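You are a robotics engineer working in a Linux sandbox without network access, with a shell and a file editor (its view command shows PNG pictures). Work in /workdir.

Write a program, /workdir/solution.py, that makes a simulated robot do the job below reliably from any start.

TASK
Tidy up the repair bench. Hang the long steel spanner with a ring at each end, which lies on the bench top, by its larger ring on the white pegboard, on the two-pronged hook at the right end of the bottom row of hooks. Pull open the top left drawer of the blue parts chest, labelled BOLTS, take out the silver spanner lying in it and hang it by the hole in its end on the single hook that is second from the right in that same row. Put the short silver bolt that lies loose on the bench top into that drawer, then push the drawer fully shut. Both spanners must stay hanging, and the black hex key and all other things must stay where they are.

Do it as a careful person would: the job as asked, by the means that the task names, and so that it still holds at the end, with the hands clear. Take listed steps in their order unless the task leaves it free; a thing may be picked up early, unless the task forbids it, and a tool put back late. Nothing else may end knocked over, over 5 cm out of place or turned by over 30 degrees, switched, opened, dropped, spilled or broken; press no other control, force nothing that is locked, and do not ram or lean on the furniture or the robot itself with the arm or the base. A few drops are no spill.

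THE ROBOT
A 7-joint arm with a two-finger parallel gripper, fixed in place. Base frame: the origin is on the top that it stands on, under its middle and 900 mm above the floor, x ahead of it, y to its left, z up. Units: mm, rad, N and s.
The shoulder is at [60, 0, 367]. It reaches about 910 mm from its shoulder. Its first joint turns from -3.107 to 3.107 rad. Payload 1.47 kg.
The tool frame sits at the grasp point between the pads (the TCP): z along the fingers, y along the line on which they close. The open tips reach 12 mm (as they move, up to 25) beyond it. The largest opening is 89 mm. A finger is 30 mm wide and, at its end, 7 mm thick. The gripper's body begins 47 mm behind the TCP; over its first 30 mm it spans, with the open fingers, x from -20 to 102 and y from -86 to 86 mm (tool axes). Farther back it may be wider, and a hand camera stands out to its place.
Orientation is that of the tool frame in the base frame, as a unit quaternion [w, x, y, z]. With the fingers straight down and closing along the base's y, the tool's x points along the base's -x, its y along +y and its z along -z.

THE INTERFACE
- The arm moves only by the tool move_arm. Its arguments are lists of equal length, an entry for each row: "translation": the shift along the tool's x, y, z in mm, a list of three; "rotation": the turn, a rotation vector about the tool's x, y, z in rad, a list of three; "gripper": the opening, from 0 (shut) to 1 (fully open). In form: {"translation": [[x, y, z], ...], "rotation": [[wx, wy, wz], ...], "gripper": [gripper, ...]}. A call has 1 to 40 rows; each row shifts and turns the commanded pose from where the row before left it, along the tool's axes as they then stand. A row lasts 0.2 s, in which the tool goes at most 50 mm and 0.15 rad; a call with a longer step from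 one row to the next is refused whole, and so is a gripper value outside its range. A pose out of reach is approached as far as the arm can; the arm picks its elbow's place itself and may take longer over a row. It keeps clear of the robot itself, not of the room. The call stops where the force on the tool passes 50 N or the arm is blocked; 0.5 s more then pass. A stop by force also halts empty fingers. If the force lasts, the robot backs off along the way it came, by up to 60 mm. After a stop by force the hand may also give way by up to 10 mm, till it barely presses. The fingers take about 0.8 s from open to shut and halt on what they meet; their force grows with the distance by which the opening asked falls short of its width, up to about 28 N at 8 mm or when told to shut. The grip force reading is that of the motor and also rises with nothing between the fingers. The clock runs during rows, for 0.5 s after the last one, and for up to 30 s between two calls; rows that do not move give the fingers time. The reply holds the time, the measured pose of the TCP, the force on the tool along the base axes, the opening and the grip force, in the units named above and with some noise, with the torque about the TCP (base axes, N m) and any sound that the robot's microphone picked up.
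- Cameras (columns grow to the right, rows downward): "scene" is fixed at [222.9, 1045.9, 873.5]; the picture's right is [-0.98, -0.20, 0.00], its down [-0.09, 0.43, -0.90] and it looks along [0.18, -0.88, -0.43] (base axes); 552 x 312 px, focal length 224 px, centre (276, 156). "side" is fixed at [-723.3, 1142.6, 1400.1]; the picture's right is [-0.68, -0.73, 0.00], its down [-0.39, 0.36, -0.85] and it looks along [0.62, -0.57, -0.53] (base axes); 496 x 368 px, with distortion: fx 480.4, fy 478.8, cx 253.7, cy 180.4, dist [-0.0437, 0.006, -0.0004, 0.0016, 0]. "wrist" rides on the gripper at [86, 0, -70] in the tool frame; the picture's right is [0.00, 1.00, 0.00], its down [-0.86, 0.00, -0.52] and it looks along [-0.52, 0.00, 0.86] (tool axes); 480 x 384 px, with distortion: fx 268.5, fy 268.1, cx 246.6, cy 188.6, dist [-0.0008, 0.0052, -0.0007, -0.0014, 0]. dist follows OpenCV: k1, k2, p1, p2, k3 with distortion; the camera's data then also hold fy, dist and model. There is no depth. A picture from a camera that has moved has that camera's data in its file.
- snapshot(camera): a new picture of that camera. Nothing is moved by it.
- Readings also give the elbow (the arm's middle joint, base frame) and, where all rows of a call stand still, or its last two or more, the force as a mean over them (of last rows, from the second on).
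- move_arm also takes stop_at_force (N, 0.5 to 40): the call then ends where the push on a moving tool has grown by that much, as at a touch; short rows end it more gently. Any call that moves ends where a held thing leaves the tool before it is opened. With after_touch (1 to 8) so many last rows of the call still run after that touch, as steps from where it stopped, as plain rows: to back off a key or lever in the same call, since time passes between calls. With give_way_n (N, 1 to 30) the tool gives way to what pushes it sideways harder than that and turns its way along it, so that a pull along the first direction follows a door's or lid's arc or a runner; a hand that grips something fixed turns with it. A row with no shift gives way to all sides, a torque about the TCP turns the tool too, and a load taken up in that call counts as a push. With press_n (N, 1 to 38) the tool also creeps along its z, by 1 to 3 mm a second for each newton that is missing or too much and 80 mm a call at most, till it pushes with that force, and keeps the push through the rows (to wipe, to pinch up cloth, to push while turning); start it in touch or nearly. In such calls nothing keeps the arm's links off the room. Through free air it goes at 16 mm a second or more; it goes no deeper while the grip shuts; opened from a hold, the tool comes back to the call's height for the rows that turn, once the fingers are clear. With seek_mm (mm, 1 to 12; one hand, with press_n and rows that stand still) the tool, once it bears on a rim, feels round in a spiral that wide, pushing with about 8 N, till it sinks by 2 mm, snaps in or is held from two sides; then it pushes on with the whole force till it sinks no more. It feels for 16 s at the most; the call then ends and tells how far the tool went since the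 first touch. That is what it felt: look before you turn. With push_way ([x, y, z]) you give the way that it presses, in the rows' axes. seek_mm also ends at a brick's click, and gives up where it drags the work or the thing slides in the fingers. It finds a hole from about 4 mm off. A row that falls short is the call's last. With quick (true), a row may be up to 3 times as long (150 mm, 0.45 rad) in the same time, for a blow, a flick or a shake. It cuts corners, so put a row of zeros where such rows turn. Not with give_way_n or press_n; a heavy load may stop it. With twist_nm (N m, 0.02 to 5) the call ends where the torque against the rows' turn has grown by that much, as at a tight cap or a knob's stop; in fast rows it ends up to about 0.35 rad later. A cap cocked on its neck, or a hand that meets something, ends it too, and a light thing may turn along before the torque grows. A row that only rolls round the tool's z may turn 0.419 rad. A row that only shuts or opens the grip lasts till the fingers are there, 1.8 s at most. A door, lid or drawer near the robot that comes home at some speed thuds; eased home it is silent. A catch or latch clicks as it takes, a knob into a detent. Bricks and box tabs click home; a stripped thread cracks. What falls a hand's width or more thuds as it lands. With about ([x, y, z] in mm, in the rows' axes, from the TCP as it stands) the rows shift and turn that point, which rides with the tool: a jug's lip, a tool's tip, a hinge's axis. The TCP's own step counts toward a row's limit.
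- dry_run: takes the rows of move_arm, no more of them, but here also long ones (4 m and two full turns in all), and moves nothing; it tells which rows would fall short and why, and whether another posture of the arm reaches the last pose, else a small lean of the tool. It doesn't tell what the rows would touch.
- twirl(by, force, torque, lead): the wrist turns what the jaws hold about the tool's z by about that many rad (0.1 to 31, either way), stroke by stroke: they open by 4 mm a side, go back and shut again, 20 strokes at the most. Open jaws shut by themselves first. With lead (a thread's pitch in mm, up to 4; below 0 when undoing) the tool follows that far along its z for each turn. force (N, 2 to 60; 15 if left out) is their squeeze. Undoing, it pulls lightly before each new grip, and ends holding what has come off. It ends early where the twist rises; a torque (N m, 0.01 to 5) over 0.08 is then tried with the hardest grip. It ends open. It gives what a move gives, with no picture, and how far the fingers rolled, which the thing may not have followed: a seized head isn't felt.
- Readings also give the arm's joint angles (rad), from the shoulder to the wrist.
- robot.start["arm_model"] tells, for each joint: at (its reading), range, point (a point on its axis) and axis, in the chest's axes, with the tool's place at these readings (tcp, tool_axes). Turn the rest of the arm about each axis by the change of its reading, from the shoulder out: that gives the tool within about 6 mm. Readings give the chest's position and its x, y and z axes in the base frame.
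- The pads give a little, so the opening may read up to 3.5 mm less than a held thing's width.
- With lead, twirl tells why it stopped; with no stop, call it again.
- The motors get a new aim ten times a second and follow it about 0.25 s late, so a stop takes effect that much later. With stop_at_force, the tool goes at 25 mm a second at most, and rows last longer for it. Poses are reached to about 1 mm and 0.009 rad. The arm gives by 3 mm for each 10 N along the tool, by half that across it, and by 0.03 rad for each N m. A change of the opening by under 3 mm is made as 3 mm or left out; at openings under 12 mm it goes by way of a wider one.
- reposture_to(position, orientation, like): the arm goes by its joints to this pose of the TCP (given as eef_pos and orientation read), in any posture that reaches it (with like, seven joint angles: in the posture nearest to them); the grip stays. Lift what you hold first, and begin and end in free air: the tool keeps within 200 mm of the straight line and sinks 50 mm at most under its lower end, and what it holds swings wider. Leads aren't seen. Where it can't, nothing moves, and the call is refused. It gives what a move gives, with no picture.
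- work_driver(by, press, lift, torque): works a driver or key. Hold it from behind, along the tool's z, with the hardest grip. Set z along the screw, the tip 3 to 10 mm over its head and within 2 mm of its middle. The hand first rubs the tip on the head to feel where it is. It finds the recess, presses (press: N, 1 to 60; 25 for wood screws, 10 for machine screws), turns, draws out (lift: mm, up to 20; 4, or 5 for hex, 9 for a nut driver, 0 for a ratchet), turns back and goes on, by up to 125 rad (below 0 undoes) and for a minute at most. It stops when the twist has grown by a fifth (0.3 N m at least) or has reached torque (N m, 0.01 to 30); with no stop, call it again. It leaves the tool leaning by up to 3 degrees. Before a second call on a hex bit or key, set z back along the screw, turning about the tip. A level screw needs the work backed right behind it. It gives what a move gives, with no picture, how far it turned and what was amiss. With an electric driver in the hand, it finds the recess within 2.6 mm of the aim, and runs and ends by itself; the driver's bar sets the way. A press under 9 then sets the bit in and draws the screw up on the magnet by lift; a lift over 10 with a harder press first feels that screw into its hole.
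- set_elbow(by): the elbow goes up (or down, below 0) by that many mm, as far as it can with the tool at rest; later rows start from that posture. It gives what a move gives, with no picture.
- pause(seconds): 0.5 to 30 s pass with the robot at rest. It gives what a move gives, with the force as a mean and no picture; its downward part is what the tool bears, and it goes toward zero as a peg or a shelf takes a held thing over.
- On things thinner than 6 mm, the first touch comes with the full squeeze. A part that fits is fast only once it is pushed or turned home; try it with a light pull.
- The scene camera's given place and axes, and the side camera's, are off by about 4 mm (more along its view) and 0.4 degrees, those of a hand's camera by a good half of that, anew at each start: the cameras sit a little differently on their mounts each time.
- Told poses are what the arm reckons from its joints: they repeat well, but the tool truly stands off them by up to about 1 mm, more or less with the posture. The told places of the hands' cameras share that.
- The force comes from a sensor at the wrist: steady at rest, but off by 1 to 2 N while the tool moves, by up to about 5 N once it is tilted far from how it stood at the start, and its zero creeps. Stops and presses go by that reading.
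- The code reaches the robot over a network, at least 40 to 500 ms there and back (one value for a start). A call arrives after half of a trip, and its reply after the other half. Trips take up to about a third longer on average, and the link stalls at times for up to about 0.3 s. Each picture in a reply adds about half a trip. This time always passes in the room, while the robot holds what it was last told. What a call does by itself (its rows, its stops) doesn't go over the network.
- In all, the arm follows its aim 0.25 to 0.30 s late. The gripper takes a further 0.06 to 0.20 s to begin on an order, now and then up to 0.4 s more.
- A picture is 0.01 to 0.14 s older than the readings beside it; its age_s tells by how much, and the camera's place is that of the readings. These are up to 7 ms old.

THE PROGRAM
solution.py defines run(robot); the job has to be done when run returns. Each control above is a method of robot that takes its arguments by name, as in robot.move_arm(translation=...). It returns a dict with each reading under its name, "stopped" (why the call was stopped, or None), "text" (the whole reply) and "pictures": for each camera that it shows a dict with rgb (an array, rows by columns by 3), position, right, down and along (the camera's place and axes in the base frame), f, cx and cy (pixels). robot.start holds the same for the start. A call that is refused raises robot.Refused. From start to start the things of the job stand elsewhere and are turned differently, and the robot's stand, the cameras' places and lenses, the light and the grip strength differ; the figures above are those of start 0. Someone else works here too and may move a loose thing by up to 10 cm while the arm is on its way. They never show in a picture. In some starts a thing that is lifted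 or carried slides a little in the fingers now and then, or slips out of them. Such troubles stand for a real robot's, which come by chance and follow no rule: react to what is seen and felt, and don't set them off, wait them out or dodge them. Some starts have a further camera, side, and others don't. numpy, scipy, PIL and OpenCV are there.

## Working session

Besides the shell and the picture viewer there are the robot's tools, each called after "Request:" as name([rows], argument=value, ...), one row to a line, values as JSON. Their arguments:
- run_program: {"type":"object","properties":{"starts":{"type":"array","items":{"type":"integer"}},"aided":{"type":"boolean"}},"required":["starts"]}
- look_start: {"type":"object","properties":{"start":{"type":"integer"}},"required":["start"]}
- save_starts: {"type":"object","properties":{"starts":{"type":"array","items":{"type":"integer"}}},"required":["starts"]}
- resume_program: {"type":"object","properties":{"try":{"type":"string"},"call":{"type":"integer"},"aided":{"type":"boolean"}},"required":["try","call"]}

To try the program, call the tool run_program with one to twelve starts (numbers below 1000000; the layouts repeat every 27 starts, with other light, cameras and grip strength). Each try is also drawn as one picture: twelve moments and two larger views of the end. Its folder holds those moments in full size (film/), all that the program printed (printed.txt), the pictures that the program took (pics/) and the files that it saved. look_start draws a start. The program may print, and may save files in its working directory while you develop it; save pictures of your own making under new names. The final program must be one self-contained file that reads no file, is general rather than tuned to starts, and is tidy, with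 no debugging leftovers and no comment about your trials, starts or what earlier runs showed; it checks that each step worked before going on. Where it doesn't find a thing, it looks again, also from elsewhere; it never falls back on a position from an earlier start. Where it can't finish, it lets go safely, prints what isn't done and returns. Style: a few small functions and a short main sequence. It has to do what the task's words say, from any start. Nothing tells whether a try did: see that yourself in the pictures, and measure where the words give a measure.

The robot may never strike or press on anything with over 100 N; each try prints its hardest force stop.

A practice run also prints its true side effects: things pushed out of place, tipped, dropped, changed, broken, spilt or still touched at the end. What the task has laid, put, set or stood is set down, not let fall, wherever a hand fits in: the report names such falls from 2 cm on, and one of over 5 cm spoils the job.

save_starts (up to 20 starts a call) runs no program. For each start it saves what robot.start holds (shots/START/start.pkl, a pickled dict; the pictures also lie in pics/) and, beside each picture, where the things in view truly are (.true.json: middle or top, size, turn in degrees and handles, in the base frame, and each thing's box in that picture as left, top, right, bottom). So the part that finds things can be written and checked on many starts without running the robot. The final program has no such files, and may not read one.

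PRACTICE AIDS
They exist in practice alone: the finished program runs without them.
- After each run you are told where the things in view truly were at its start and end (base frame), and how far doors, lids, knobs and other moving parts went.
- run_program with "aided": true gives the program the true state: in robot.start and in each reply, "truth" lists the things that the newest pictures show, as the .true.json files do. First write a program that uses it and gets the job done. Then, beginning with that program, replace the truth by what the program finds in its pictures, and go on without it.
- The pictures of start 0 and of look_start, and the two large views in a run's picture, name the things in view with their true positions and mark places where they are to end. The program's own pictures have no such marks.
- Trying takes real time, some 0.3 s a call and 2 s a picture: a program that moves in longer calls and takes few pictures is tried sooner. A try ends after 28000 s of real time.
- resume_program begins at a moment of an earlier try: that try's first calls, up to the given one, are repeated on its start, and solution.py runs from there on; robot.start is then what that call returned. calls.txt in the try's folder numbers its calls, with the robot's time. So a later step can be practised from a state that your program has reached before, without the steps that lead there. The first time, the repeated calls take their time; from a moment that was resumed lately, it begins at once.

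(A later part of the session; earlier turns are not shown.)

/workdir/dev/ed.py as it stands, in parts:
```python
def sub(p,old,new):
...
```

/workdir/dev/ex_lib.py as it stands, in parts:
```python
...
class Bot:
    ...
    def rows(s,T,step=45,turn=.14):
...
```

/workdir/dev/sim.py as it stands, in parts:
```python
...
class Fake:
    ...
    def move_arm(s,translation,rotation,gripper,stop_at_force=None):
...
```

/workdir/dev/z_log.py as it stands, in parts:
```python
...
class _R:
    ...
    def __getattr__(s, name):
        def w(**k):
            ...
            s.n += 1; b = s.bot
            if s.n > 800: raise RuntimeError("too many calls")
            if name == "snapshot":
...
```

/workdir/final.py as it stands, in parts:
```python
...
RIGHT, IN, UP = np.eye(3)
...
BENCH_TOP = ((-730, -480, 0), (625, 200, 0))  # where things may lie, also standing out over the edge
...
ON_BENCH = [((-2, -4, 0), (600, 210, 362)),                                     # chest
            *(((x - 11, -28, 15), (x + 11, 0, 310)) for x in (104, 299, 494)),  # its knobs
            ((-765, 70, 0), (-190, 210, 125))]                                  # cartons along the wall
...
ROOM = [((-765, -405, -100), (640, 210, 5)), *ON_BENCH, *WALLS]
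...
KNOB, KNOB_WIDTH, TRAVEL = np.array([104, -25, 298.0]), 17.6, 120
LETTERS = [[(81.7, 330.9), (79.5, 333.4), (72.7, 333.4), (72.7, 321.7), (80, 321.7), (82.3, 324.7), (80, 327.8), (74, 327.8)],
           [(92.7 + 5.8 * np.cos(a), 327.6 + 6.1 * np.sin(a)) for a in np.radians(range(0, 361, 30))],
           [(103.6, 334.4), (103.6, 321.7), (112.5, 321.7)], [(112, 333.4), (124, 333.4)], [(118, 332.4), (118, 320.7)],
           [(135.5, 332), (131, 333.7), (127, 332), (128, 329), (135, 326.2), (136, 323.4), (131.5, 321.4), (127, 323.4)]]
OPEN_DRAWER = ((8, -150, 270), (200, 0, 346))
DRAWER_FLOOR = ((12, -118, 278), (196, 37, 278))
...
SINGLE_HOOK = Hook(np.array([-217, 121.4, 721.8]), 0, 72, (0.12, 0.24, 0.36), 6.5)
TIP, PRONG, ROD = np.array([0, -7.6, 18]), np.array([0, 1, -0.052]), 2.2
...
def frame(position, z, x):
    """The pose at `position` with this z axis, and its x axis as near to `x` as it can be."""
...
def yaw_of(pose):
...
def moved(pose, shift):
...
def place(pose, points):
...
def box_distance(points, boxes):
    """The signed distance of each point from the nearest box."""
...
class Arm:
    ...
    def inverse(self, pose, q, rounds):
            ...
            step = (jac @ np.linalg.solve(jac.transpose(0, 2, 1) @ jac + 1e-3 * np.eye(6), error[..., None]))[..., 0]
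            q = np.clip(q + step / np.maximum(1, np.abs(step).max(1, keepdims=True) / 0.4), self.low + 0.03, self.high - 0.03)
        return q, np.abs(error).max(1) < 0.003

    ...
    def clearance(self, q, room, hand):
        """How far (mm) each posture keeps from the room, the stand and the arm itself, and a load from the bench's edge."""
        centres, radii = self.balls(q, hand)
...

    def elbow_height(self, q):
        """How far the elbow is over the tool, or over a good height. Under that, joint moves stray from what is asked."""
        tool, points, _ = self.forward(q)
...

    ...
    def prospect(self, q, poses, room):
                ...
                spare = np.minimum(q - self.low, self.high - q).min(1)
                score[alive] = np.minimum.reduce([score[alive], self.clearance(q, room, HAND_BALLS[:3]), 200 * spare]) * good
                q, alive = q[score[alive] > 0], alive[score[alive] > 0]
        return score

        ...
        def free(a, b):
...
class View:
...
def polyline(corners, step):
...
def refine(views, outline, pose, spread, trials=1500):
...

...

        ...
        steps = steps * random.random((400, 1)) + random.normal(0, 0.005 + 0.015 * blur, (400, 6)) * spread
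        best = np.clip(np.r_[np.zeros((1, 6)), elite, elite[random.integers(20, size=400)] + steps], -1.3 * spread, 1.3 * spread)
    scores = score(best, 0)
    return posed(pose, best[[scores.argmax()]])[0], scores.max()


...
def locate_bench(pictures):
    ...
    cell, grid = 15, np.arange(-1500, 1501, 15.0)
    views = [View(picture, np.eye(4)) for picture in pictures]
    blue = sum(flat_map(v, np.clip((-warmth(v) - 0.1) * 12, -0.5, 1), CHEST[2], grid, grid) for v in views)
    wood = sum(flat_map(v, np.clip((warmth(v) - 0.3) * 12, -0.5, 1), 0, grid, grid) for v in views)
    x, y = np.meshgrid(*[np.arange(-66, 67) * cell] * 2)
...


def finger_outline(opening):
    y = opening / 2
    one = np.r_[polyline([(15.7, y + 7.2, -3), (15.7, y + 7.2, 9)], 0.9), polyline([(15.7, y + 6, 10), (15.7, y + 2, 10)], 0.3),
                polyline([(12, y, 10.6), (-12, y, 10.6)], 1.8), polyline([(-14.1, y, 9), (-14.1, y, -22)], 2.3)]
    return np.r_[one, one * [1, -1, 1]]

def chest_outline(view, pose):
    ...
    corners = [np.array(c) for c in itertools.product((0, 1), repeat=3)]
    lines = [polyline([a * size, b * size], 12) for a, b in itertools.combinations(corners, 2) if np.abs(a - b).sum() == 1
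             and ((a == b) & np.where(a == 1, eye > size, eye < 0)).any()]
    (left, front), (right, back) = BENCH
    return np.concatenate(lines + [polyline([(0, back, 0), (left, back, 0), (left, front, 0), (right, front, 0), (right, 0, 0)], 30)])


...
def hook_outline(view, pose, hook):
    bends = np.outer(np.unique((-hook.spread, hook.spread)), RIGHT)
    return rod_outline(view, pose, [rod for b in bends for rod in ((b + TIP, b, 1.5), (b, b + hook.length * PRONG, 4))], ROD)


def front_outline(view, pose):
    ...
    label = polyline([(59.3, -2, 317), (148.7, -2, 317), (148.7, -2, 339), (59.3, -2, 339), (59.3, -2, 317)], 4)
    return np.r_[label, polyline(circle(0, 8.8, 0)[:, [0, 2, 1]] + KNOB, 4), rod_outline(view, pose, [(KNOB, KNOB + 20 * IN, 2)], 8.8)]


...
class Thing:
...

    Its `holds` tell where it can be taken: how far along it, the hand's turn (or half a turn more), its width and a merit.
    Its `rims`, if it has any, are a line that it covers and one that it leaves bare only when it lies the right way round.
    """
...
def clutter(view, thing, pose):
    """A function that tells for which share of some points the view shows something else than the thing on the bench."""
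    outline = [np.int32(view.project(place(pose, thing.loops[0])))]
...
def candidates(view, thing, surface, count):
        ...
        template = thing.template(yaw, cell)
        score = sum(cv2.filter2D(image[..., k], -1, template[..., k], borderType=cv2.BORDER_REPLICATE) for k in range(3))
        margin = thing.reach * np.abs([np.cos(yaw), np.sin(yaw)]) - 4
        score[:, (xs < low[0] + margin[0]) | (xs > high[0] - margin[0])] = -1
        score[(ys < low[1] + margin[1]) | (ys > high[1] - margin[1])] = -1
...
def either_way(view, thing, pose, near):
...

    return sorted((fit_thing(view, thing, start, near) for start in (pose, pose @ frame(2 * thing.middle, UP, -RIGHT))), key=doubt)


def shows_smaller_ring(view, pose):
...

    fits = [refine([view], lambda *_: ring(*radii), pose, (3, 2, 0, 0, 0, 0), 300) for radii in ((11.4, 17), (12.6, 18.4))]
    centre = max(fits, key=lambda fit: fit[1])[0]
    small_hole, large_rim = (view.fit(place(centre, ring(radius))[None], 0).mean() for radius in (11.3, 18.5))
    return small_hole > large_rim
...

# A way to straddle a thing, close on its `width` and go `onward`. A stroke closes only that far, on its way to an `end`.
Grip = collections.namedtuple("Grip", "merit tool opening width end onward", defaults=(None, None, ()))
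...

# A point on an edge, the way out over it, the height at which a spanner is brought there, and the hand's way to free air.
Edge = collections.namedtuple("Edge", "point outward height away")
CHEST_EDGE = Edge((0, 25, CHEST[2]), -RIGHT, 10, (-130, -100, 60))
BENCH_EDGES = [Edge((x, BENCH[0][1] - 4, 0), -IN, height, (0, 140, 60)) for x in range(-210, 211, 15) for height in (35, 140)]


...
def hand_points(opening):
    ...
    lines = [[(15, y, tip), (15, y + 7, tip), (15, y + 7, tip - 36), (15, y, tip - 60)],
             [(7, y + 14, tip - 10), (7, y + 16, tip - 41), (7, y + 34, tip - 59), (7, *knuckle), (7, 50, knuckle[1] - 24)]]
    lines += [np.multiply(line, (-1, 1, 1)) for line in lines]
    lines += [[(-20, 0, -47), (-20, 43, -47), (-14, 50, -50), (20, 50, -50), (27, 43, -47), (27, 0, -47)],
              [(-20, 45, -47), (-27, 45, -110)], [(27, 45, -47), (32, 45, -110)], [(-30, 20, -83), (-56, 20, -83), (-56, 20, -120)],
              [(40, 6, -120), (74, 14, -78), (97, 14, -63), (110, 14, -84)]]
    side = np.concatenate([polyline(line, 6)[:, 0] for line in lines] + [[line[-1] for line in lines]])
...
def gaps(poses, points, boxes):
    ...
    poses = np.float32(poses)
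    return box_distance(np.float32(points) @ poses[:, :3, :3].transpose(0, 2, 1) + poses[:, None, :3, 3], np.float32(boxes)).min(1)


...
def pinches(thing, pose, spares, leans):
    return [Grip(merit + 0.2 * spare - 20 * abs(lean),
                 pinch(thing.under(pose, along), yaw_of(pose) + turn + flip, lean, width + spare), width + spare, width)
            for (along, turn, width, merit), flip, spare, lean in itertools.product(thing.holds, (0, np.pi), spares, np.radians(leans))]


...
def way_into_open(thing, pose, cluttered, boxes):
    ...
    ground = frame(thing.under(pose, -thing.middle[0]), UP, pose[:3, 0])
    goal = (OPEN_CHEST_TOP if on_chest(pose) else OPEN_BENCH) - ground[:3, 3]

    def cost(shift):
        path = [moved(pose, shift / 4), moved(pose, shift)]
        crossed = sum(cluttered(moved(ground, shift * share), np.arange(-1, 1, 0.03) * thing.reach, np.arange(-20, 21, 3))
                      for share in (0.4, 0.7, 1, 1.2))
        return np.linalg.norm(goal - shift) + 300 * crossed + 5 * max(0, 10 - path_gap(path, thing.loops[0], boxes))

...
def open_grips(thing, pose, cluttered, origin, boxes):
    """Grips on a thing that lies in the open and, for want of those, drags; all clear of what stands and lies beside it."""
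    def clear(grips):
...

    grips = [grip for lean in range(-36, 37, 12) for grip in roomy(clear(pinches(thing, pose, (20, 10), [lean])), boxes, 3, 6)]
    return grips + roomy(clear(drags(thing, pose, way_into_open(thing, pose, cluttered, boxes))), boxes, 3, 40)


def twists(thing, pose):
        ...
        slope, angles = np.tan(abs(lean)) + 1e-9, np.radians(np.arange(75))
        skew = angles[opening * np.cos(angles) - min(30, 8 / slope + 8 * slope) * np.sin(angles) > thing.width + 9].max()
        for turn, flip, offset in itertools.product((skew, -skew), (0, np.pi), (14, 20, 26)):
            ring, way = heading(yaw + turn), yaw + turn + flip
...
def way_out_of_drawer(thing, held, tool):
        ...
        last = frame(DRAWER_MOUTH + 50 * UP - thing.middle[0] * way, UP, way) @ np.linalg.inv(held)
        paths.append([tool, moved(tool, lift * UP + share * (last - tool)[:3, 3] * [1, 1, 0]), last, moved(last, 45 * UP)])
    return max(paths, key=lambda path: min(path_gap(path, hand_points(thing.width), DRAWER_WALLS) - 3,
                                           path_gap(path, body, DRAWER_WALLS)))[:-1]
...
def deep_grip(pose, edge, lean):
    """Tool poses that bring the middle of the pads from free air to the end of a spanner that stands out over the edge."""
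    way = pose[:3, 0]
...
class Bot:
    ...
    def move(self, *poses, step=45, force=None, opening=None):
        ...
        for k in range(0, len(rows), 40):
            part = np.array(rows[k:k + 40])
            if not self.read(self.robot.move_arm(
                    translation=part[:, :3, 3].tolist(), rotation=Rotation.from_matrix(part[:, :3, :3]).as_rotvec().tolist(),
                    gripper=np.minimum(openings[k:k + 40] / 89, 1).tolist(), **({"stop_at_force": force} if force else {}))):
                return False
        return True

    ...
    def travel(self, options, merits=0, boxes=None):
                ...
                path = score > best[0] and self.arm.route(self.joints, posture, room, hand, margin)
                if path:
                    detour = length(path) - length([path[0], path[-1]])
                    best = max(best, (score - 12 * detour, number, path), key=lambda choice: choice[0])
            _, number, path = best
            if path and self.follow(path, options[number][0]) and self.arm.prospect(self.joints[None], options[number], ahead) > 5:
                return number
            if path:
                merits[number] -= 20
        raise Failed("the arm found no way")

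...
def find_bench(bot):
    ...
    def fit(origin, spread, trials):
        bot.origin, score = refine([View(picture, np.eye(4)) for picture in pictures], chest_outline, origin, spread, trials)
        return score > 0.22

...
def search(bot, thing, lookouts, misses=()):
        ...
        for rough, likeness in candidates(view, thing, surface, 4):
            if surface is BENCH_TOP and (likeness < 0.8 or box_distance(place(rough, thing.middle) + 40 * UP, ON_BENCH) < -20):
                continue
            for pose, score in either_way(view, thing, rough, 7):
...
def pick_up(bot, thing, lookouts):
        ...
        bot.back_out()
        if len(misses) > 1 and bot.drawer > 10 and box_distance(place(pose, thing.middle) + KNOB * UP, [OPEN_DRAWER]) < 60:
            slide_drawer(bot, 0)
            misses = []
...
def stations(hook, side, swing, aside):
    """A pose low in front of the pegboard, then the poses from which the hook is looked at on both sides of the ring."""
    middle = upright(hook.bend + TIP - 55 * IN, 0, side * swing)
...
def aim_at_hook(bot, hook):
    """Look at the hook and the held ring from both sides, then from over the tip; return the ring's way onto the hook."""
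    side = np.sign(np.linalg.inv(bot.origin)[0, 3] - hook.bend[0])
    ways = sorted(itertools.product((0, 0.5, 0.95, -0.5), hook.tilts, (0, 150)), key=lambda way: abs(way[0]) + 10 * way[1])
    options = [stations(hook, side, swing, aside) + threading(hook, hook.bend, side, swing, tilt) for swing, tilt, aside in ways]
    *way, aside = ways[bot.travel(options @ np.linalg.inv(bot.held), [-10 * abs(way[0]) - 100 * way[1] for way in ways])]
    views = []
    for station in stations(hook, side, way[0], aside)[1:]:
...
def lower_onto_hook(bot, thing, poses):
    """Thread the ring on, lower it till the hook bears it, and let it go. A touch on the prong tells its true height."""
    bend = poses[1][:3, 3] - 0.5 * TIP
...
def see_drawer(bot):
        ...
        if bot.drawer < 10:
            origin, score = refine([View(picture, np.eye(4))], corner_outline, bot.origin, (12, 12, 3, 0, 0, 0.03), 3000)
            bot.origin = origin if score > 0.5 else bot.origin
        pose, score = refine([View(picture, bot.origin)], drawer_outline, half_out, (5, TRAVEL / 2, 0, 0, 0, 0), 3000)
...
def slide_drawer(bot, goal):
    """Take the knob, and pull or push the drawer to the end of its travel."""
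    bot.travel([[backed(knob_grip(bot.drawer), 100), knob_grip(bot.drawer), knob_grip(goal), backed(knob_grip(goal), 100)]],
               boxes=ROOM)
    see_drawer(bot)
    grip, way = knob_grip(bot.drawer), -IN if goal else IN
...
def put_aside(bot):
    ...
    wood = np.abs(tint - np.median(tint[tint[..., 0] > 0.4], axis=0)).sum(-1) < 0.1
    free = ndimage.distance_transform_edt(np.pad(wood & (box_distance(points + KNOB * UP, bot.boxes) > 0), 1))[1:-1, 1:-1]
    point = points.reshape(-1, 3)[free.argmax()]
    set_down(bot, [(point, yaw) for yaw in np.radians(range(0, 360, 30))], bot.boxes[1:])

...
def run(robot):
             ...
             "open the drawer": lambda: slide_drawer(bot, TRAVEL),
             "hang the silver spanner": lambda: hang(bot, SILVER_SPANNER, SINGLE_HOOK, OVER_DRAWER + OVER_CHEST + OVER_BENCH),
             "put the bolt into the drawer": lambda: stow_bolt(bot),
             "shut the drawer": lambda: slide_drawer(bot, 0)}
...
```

```bash
cd /workdir && cp final.py /tmp/before.py && cat dev/ed.py && python - <<'EOF'
exec(open('/workdir/dev/ed.py').read())
sub(A,"""            q = np.clip(q + step / np.maximum(1, np.abs(step).max(1, keepdims=True) / 0.4), self.low + 0.03, self.high - 0.03)
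""","""            step /= np.maximum(1, np.abs(step).max(1, keepdims=True) / 0.4)
            q = np.clip(q + step, self.low + 0.03, self.high - 0.03)
""")
sub(A,"How far (mm) each posture keeps from the room, the stand and the arm itself, and a load from the bench's edge.","How far each posture keeps from the room, the stand and the arm itself, and a load from the bench's edge.")
sub(A,"How far the elbow is over the tool, or over a good height. Under that, joint moves stray from what is asked.","How far the elbow is over the tool, or over a good height. Under that, joint moves stray from their aim.")
sub(A,"""                score[alive] = np.minimum.reduce([score[alive], self.clearance(q, room, HAND_BALLS[:3]), 200 * spare]) * good
""","""                clearance = self.clearance(q, room, HAND_BALLS[:3])
                score[alive] = np.minimum.reduce([score[alive], clearance, 200 * spare]) * good
""")
sub(B,"""            part = np.array(rows[k:k + 40])
            if not self.read(self.robot.move_arm(
                    translation=part[:, :3, 3].tolist(), rotation=Rotation.from_matrix(part[:, :3, :3]).as_rotvec().tolist(),
                    gripper=np.minimum(openings[k:k + 40] / 89, 1).tolist(), **({"stop_at_force": force} if force else {}))):
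""","""            part = np.array(rows[k:k + 40])
            if not self.read(self.robot.move_arm(translation=part[:, :3, 3].tolist(),
                                                 rotation=Rotation.from_matrix(part[:, :3, :3]).as_rotvec().tolist(),
                                                 gripper=np.minimum(openings[k:k + 40] / 89, 1).tolist(),
                                                 **({"stop_at_force": force} if force else {}))):
""")
sub(B,"""            if path and self.follow(path, options[number][0]) and self.arm.prospect(self.joints[None], options[number], ahead) > 5:
                return number
            if path:
                merits[number] -= 20
""","""            if path:
                poses = options[number]
                if self.follow(path, poses[0]) and self.arm.prospect(self.joints[None], poses, ahead) > 5:
                    return number
                merits[number] -= 20
""")
sub(F,"""    one = np.r_[polyline([(15.7, y + 7.2, -3), (15.7, y + 7.2, 9)], 0.9), polyline([(15.7, y + 6, 10), (15.7, y + 2, 10)], 0.3),
""","""    one = np.r_[polyline([(15.7, y + 7.2, -3), (15.7, y + 7.2, 9)], 0.9),
                polyline([(15.7, y + 6, 10), (15.7, y + 2, 10)], 0.3),
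""")
sub(F,"""    lines = [polyline([a * size, b * size], 12) for a, b in itertools.combinations(corners, 2) if np.abs(a - b).sum() == 1
             and ((a == b) & np.where(a == 1, eye > size, eye < 0)).any()]
""","""    lines = [polyline([a * size, b * size], 12) for a, b in itertools.combinations(corners, 2)
             if np.abs(a - b).sum() == 1 and ((a == b) & np.where(a == 1, eye > size, eye < 0)).any()]
""")
sub(F,"""    return np.concatenate(lines + [polyline([(0, back, 0), (left, back, 0), (left, front, 0), (right, front, 0), (right, 0, 0)], 30)])
""","""    bench = polyline([(0, back, 0), (left, back, 0), (left, front, 0), (right, front, 0), (right, 0, 0)], 30)
    return np.concatenate(lines + [bench])
""")
sub(F,"""    return rod_outline(view, pose, [rod for b in bends for rod in ((b + TIP, b, 1.5), (b, b + hook.length * PRONG, 4))], ROD)
""","""    rods = [rod for bend in bends for rod in ((bend + TIP, bend, 1.5), (bend, bend + hook.length * PRONG, 4))]
    return rod_outline(view, pose, rods, ROD)
""")
sub(F,"""    return np.r_[label, polyline(circle(0, 8.8, 0)[:, [0, 2, 1]] + KNOB, 4), rod_outline(view, pose, [(KNOB, KNOB + 20 * IN, 2)], 8.8)]
""","""    face = polyline(circle(0, KNOB_WIDTH / 2, 0)[:, [0, 2, 1]] + KNOB, 4)
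    return np.r_[label, face, rod_outline(view, pose, [(KNOB, KNOB + 20 * IN, 2)], KNOB_WIDTH / 2)]
""")
sub(G,"# A way to straddle a thing, close on its `width` and go `onward`. A stroke closes only that far, on its way to an `end`.","# A way to straddle a thing, close on its `width` and go `onward`. A stroke closes only so far, on its way to an `end`.")
sub(G,"# A point on an edge, the way out over it, the height at which a spanner is brought there, and the hand's way to free air.","# A point on an edge, the way out over it, the height at which a spanner is brought, and the hand's way to free air.")
sub(G,"""(0, 140, 60)) for x in range(-210, 211, 15) for height in (35, 140)]""","""(0, 140, 60))
               for x in range(-210, 211, 15) for height in (35, 140)]""")
sub(G,"""(7, y + 34, tip - 59), (7, *knuckle), (7, 50, knuckle[1] - 24)]]""","""(7, y + 34, tip - 59),
              (7, *knuckle), (7, 50, knuckle[1] - 24)]]""")
sub(G,"""[(27, 45, -47), (32, 45, -110)], [(-30, 20, -83), (-56, 20, -83), (-56, 20, -120)],""","""[(27, 45, -47), (32, 45, -110)],
              [(-30, 20, -83), (-56, 20, -83), (-56, 20, -120)],""")
sub(G,"""    return box_distance(np.float32(points) @ poses[:, :3, :3].transpose(0, 2, 1) + poses[:, None, :3, 3], np.float32(boxes)).min(1)
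""","""    points = np.float32(points) @ poses[:, :3, :3].transpose(0, 2, 1) + poses[:, None, :3, 3]
    return box_distance(points, np.float32(boxes)).min(1)
""")
sub(G,"""    return [Grip(merit + 0.2 * spare - 20 * abs(lean),
                 pinch(thing.under(pose, along), yaw_of(pose) + turn + flip, lean, width + spare), width + spare, width)
            for (along, turn, width, merit), flip, spare, lean in itertools.product(thing.holds, (0, np.pi), spares, np.radians(leans))]
""","""    ways = itertools.product(thing.holds, (0, np.pi), spares, np.radians(leans))
    return [Grip(merit + 0.2 * spare - 20 * abs(lean),
                 pinch(thing.under(pose, along), yaw_of(pose) + turn + flip, lean, width + spare), width + spare, width)
            for (along, turn, width, merit), flip, spare, lean in ways]
""")
sub(G,"""        crossed = sum(cluttered(moved(ground, shift * share), np.arange(-1, 1, 0.03) * thing.reach, np.arange(-20, 21, 3))
                      for share in (0.4, 0.7, 1, 1.2))
""","""        crossed = sum(cluttered(moved(ground, shift * share), along, across) for share in (0.4, 0.7, 1, 1.2))
""")
sub(G,"""    goal = (OPEN_CHEST_TOP if on_chest(pose) else OPEN_BENCH) - ground[:3, 3]
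""","""    goal = (OPEN_CHEST_TOP if on_chest(pose) else OPEN_BENCH) - ground[:3, 3]
    along, across = np.arange(-1, 1, 0.03) * thing.reach, np.arange(-20, 21, 3)
""")
sub(G,"Grips on a thing that lies in the open and, for want of those, drags; all clear of what stands and lies beside it.","Grips on a thing that lies in the open and, for want of those, drags; all clear of what is beside it.")
sub(G,"""    grips = [grip for lean in range(-36, 37, 12) for grip in roomy(clear(pinches(thing, pose, (20, 10), [lean])), boxes, 3, 6)]
""","""    grips = [grip for lean in range(-36, 37, 12)
             for grip in roomy(clear(pinches(thing, pose, (20, 10), [lean])), boxes, 3, 6)]
""")
sub(G,"""        skew = angles[opening * np.cos(angles) - min(30, 8 / slope + 8 * slope) * np.sin(angles) > thing.width + 9].max()
""","""        passage = opening * np.cos(angles) - min(30, 8 / slope + 8 * slope) * np.sin(angles)
        skew = angles[passage > thing.width + 9].max()
""")
sub(G,"""        paths.append([tool, moved(tool, lift * UP + share * (last - tool)[:3, 3] * [1, 1, 0]), last, moved(last, 45 * UP)])
""","""        lifted = moved(tool, lift * UP + share * (last - tool)[:3, 3] * [1, 1, 0])
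        paths.append([tool, lifted, last, moved(last, 45 * UP)])
""")
sub(G,"Tool poses that bring the middle of the pads from free air to the end of a spanner that stands out over the edge.","Tool poses that bring the middle of the pads from free air to a spanner's end that stands out over the edge.")
sub(H,"""(80, 321.7), (82.3, 324.7), (80, 327.8), (74, 327.8)],""","""(80, 321.7), (82.3, 324.7), (80, 327.8),
            (74, 327.8)],""")
sub(H,"""(136, 323.4), (131.5, 321.4), (127, 323.4)]]""","""(136, 323.4), (131.5, 321.4),
            (127, 323.4)]]""")
sub(K,"""        bot.origin, score = refine([View(picture, np.eye(4)) for picture in pictures], chest_outline, origin, spread, trials)
""","""        views = [View(picture, np.eye(4)) for picture in pictures]
        bot.origin, score = refine(views, chest_outline, origin, spread, trials)
""")
sub(K,"""            if surface is BENCH_TOP and (likeness < 0.8 or box_distance(place(rough, thing.middle) + 40 * UP, ON_BENCH) < -20):
""","""            buried = box_distance(place(rough, thing.middle) + 40 * UP, ON_BENCH) < -20
            if surface is BENCH_TOP and (likeness < 0.8 or buried):
""")
sub(K,"""        if len(misses) > 1 and bot.drawer > 10 and box_distance(place(pose, thing.middle) + KNOB * UP, [OPEN_DRAWER]) < 60:
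""","""        under_drawer = bot.drawer > 10 and box_distance(place(pose, thing.middle) + KNOB * UP, [OPEN_DRAWER]) < 60
        if under_drawer and len(misses) > 1:
""")
sub(K,"A pose low in front of the pegboard, then the poses from which the hook is looked at on both sides of the ring.","A pose low in front of the pegboard, then the poses that show the hook on both sides of the ring.")
sub(K,"Look at the hook and the held ring from both sides, then from over the tip; return the ring's way onto the hook.","Look at the hook and the held ring from both sides, then from over the tip; return the ring's way onto it.")
sub(K,"""    ways = sorted(itertools.product((0, 0.5, 0.95, -0.5), hook.tilts, (0, 150)), key=lambda way: abs(way[0]) + 10 * way[1])
    options = [stations(hook, side, swing, aside) + threading(hook, hook.bend, side, swing, tilt) for swing, tilt, aside in ways]
    *way, aside = ways[bot.travel(options @ np.linalg.inv(bot.held), [-10 * abs(way[0]) - 100 * way[1] for way in ways])]
""","""    ways = itertools.product((0, 0.5, 0.95, -0.5), hook.tilts, (0, 150))
    ways = sorted(ways, key=lambda way: abs(way[0]) + 10 * way[1])
    options = [stations(hook, side, swing, aside) + threading(hook, hook.bend, side, swing, tilt)
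               for swing, tilt, aside in ways]
    merits = [-10 * abs(swing) - 100 * tilt for swing, tilt, _ in ways]
    *way, aside = ways[bot.travel(options @ np.linalg.inv(bot.held), merits)]
""")
sub(K,"Thread the ring on, lower it till the hook bears it, and let it go. A touch on the prong tells its true height.","Thread the ring on, lower it till the hook bears it, and let it go. A touch on the prong tells its height.")
sub(K,"""            origin, score = refine([View(picture, np.eye(4))], corner_outline, bot.origin, (12, 12, 3, 0, 0, 0.03), 3000)
""","""            view = View(picture, np.eye(4))
            origin, score = refine([view], corner_outline, bot.origin, (12, 12, 3, 0, 0, 0.03), 3000)
""")
sub(K,"""    bot.travel([[backed(knob_grip(bot.drawer), 100), knob_grip(bot.drawer), knob_grip(goal), backed(knob_grip(goal), 100)]],
               boxes=ROOM)
""","""    first, last = knob_grip(bot.drawer), knob_grip(goal)
    bot.travel([[backed(first, 100), first, last, backed(last, 100)]], boxes=ROOM)
""")
sub(K,"""    free = ndimage.distance_transform_edt(np.pad(wood & (box_distance(points + KNOB * UP, bot.boxes) > 0), 1))[1:-1, 1:-1]
    point = points.reshape(-1, 3)[free.argmax()]
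""","""    free = np.pad(wood & (box_distance(points + KNOB * UP, bot.boxes) > 0), 1)
    point = points.reshape(-1, 3)[ndimage.distance_transform_edt(free)[1:-1, 1:-1].argmax()]
""")
sub(K,"""lambda: hang(bot, SILVER_SPANNER, SINGLE_HOOK, OVER_DRAWER + OVER_CHEST + OVER_BENCH),""","""lambda: hang(bot, SILVER_SPANNER, SINGLE_HOOK,
                                                     OVER_DRAWER + OVER_CHEST + OVER_BENCH),""")
sub(T,"Its `holds` tell where it can be taken: how far along it, the hand's turn (or half a turn more), its width and a merit.","Its `holds` tell where to take it: how far along it, the hand's turn (or half a turn more), its width and a merit.")
sub(T,"Its `rims`, if it has any, are a line that it covers and one that it leaves bare only when it lies the right way round.","Its `rims`, if any, are a line that it covers and one that it leaves bare only when it lies the right way round.")
sub(T,"A function that tells for which share of some points the view shows something else than the thing on the bench.","A function that tells for which share of some points the view shows something else lying on the bench.")
sub(T,"""        score = sum(cv2.filter2D(image[..., k], -1, template[..., k], borderType=cv2.BORDER_REPLICATE) for k in range(3))
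""","""        score = sum(cv2.filter2D(image[..., k], -1, template[..., k], borderType=cv2.BORDER_REPLICATE)
                    for k in range(3))
""")
sub(T,"""    return sorted((fit_thing(view, thing, start, near) for start in (pose, pose @ frame(2 * thing.middle, UP, -RIGHT))), key=doubt)
""","""    turned = pose @ frame(2 * thing.middle, UP, -RIGHT)
    return sorted((fit_thing(view, thing, start, near) for start in (pose, turned)), key=doubt)
""")
sub(T,"""    fits = [refine([view], lambda *_: ring(*radii), pose, (3, 2, 0, 0, 0, 0), 300) for radii in ((11.4, 17), (12.6, 18.4))]
""","""    fits = [refine([view], lambda *_: ring(*radii), pose, (3, 2, 0, 0, 0, 0), 300)
            for radii in ((11.4, 17), (12.6, 18.4))]
""")
sub(V,"""        best = np.clip(np.r_[np.zeros((1, 6)), elite, elite[random.integers(20, size=400)] + steps], -1.3 * spread, 1.3 * spread)
""","""        best = np.r_[np.zeros((1, 6)), elite, elite[random.integers(20, size=400)] + steps]
        best = np.clip(best, -1.3 * spread, 1.3 * spread)
""")
EOF
cat build.sh; sh build.sh; grep -n '.\{121,\}' final.py | cut -c1-200; grep -n -B3 '^# -----' final.py | head -80
```

```text
def sub(p,old,new):
    s=open(p).read(); assert s.count(old)>=1,(p,old); open(p,'w').write(s.replace(old,new))
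def block(p,a,b,new):
    s=open(p).read(); i=s.index(a); j=s.index(b,i) if b else len(s); open(p,'w').write(s[:i]+new+s[j:])
H,A,V,F,T,G,B,K,Z=['/workdir/dev/'+n+'.py' for n in 'p_head p_arm p_vis p_find p_things p_grasp p_bot p_task z_log'.split()]
cd /workdir/dev
cat p_head.py p_arm.py p_vis.py p_find.py p_things.py p_grasp.py p_bot.py p_task.py > ../final.py
if [ "$1" = final ]; then cp ../final.py ../solution.py; else cat ../final.py z_log.py > ../solution.py; fi
cd ..; python -c "import solution" && wc -l final.py
1368 final.py
48-    """A step did not work."""
49-
50-
51:# ---------------------------------------------------------------- geometry
--
105-    return (np.linalg.norm(np.maximum(gap, 0), axis=-1) + np.minimum(gap.max(-1), 0)).min(-1)
106-
107-
108:# ---------------------------------------------------------------- arm model and planning
--
253-            return [b]
254-        return self.stages(a, (a + b) / 2) + self.stages((a + b) / 2, b)
255-
256:# ---------------------------------------------------------------- pictures
--
435-    edges = [polyline([(-1, 0, 150), (-1, 0, 358), (250, 0, 358)], 5), polyline([(10, 0, 353.5), (250, 0, 353.5)], 5)]
436-    return np.concatenate(edges + [front_outline(view, pose) - 90 * UP])
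437-
438:# ---------------------------------------------------------------- loose things
--
565-    return small_hole > large_rim
566-
567-
568:# ---------------------------------------------------------------- grasps
--
782-    return [moved(above, edge.away), above, backed(tool, 35), tool]
783-
784-
785:# ---------------------------------------------------------------- the robot
--
922-        return True
923-
924-
925:# ---------------------------------------------------------------- finding, taking and setting down
--
1114-    bot.back_out()
1115-
1116-
1117:# ---------------------------------------------------------------- hanging
--
1249-        raise Failed(f"the {thing.name} does not show on its hook")
1250-
1251-
1252:# ---------------------------------------------------------------- the drawer
--
1311-    search(bot, BOLT, OVER_DRAWER)
1312-
1313-
1314:# ---------------------------------------------------------------- the job
```

```bash
cd /workdir && python - <<'EOF'
exec(open('/workdir/dev/ed.py').read())
for p in (V,T):
    s=open(p).read(); open(p,'w').write('\n\n'+s.lstrip('\n'))
s=open(H).read()
doc='''"""Tidy the repair bench: hang both spanners on the pegboard, put the bolt into the BOLTS drawer and shut that.

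All moves are planned in the frame of the parts chest, which is found in the pictures. Things are found by fitting
their outlines to the edges in the pictures of the hand's camera, and the last millimetres are made by touch.
"""

'''
open(H,'w').write(doc+s)
EOF
sh build.sh; grep -n -B3 '^# ------.* \(pictures\|loose\)' final.py; cat dev/simsbg.sh; cat dev/rep2.py
```

```text
1376 final.py
260-        return self.stages(a, (a + b) / 2) + self.stages((a + b) / 2, b)
261-
262-
263:# ---------------------------------------------------------------- pictures
--
443-    return np.concatenate(edges + [front_outline(view, pose) - 90 * UP])
444-
445-
446:# ---------------------------------------------------------------- loose things
export OMP_NUM_THREADS=1 OPENBLAS_NUM_THREADS=1; cd /workdir
timeout 3000 python dev/sim.py "list($1)[0::2]" $2 $3 > /tmp/s0.txt 2>&1 &
timeout 3000 python dev/sim.py "list($1)[1::2]" $2 $3 > /tmp/s1.txt 2>&1; wait
cat /tmp/s0.txt /tmp/s1.txt | sed 's/<<lambda>//g; s/; put the bolt.*drawer calls/ calls/; s/\.0//g' | sort -n | cut -c1-${4:-260}
import sys,re,glob
for run in sorted(glob.glob('/workdir/runs/'+sys.argv[1])):
    L=open(run+'/dbg.txt').read().splitlines(); n='0'; out=[]; low={}
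    for l in L:
        m=re.match(r'(\d+) \d+s',l)
        if m: n=m.group(1)
        m=re.match(r'\s+FIT#(\d+) (\w+)<\S* score (\S+)',l)
        if m and m.group(2) in('fit','see_again','see_hook','hangs','see_drawer'): low[m.group(2)]=min(low.get(m.group(2),9),float(m.group(3)))
        m=re.match(r'\s+TOUCH (\w+)\S* (\S+)',l)
        if m and 'lower' in m.group(1): out.append('T'+m.group(2))
        if l.startswith(('PRINT','REFUSED')) and 'tidy' not in l: out.append(f'[{n}] {l[6:70].replace("Trouble: ","")}')
    tilt=[l.split()[-1] for l in L if 'truth 19 mm' in l][-1:]
    print(tilt,run.split('/')[-1],*out[:9],low,L[-1][:8])
```

```bash
cd /workdir && sed -i 's/s.n > 800/s.n > 1500/' dev/z_log.py && sh build.sh && sh dev/simsbg.sh '[0,1,3,4]' 1 0 200
```

```text
1376 final.py
                                     ~~~~^^^^^^^^^^^^^^^^^^^^^^^^^^^^^^^^^^^^^^^^^^^^^^^^^^^^^^^^^
                                     ~~~~^^^^^^^^^^^^^^^^^^^^^^^^^^^^^^^^^^^^^^^^^^^^^^^^^^^^^^^^^
                                 ~~~~~~~~~~~~~~~~~~^^^^^^^^^^^^
                                 ~~~~~~~~~~~~~~~~~~^^^^^^^^^^^^
                                ~~~~~~~~^^^^^^^^^^^^^^^^^^^^^^^^^^^^^^^^^^^^^
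                                ~~~~~~~~^^^^^^^^^^^^^^^^^^^^^^^^^^^^^^^^^^^^^
                             ^^^^^^^^
                             ^^^^^^^^
                           ~~~~~^^^
                           ~~~~~^^^
           ~~~~~~~^^^^^^^^^^^
           ~~~~~~~^^^^^^^^^^^
    "hang the ring spanner": lambda: hang(bot, RING_SPANNER, DOUBLE_HOOK, OVER_BENCH + OVER_CHEST),
    "hang the ring spanner": lambda: hang(bot, RING_SPANNER, DOUBLE_HOOK, OVER_BENCH + OVER_CHEST),
    ^^^^^^^^^^^^^^^^^^^^^
    ^^^^^^^^^^^^^^^^^^^^^
    for i in eval(sys.argv[1]): simulate(i,int(sys.argv[2]),int(sys.argv[3]))
    for i in eval(sys.argv[1]): simulate(i,int(sys.argv[2]),int(sys.argv[3]))
    if not persist(bot, step):
    if not persist(bot, step):
    if thing is RING_SPANNER and shows_smaller_ring(view, pose):
    if thing is RING_SPANNER and shows_smaller_ring(view, pose):
    small_hole, large_rim = (view.fit(place(centre, ring(radius))[None], 0).mean() for radius in (11.3, 18.5))
    small_hole, large_rim = (view.fit(place(centre, ring(radius))[None], 0).mean() for radius in (11.3, 18.5))
    small_hole, large_rim = (view.fit(place(centre, ring(radius))[None], 0).mean() for radius in (11.3, 18.5))
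    small_hole, large_rim = (view.fit(place(centre, ring(radius))[None], 0).mean() for radius in (11.3, 18.5))
    step()
    step()
    t=time.process_time(); F.run(R)
    t=time.process_time(); F.run(R)
    take_deeply(bot, thing, pose, edge, -0.62 if far else -0.42)
    take_deeply(bot, thing, pose, edge, -0.62 if far else -0.42)
    take_spanner(bot, thing, hook, lookouts)
    take_spanner(bot, thing, hook, lookouts)
    ~~~~^^
    ~~~~^^
    ~~~~~~~~~~~^^^^^^^^^^^^^^^^^^^^^^^^^^^^^^^^^^^^^^^^^^^^^^^^^
    ~~~~~~~~~~~^^^^^^^^^^^^^^^^^^^^^^^^^^^^^^^^^^^^^^^^^^^^^^^^^
    ~~~~~~~~~~~~^^^^^^^^^^^^^^^^^^^^^^^^^^^^
    ~~~~~~~~~~~~^^^^^^^^^^^^^^^^^^^^^^^^^^^^
  File "/workdir/dev/sim.py", line 126, in simulate
  File "/workdir/dev/sim.py", line 126, in simulate
  File "/workdir/dev/sim.py", line 134, in <module>
  File "/workdir/dev/sim.py", line 134, in <module>
  File "/workdir/final.py", line 1107, in take_deeply
  File "/workdir/final.py", line 1107, in take_deeply
  File "/workdir/final.py", line 1241, in take_spanner
  File "/workdir/final.py", line 1241, in take_spanner
  File "/workdir/final.py", line 1246, in hang
  File "/workdir/final.py", line 1246, in hang
  File "/workdir/final.py", line 1355, in persist
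  File "/workdir/final.py", line 1355, in persist
  File "/workdir/final.py", line 1366, in <lambda>
  File "/workdir/final.py", line 1366, in <lambda>
  File "/workdir/final.py", line 1373, in run
  File "/workdir/final.py", line 1373, in run
  File "/workdir/final.py", line 572, in <genexpr>
  File "/workdir/final.py", line 572, in <genexpr>
  File "/workdir/final.py", line 572, in shows_smaller_ring
  File "/workdir/final.py", line 572, in shows_smaller_ring
AttributeError: 'V' object has no attribute 'fit'
AttributeError: 'V' object has no attribute 'fit'
Traceback (most recent call last):
Traceback (most recent call last):
```

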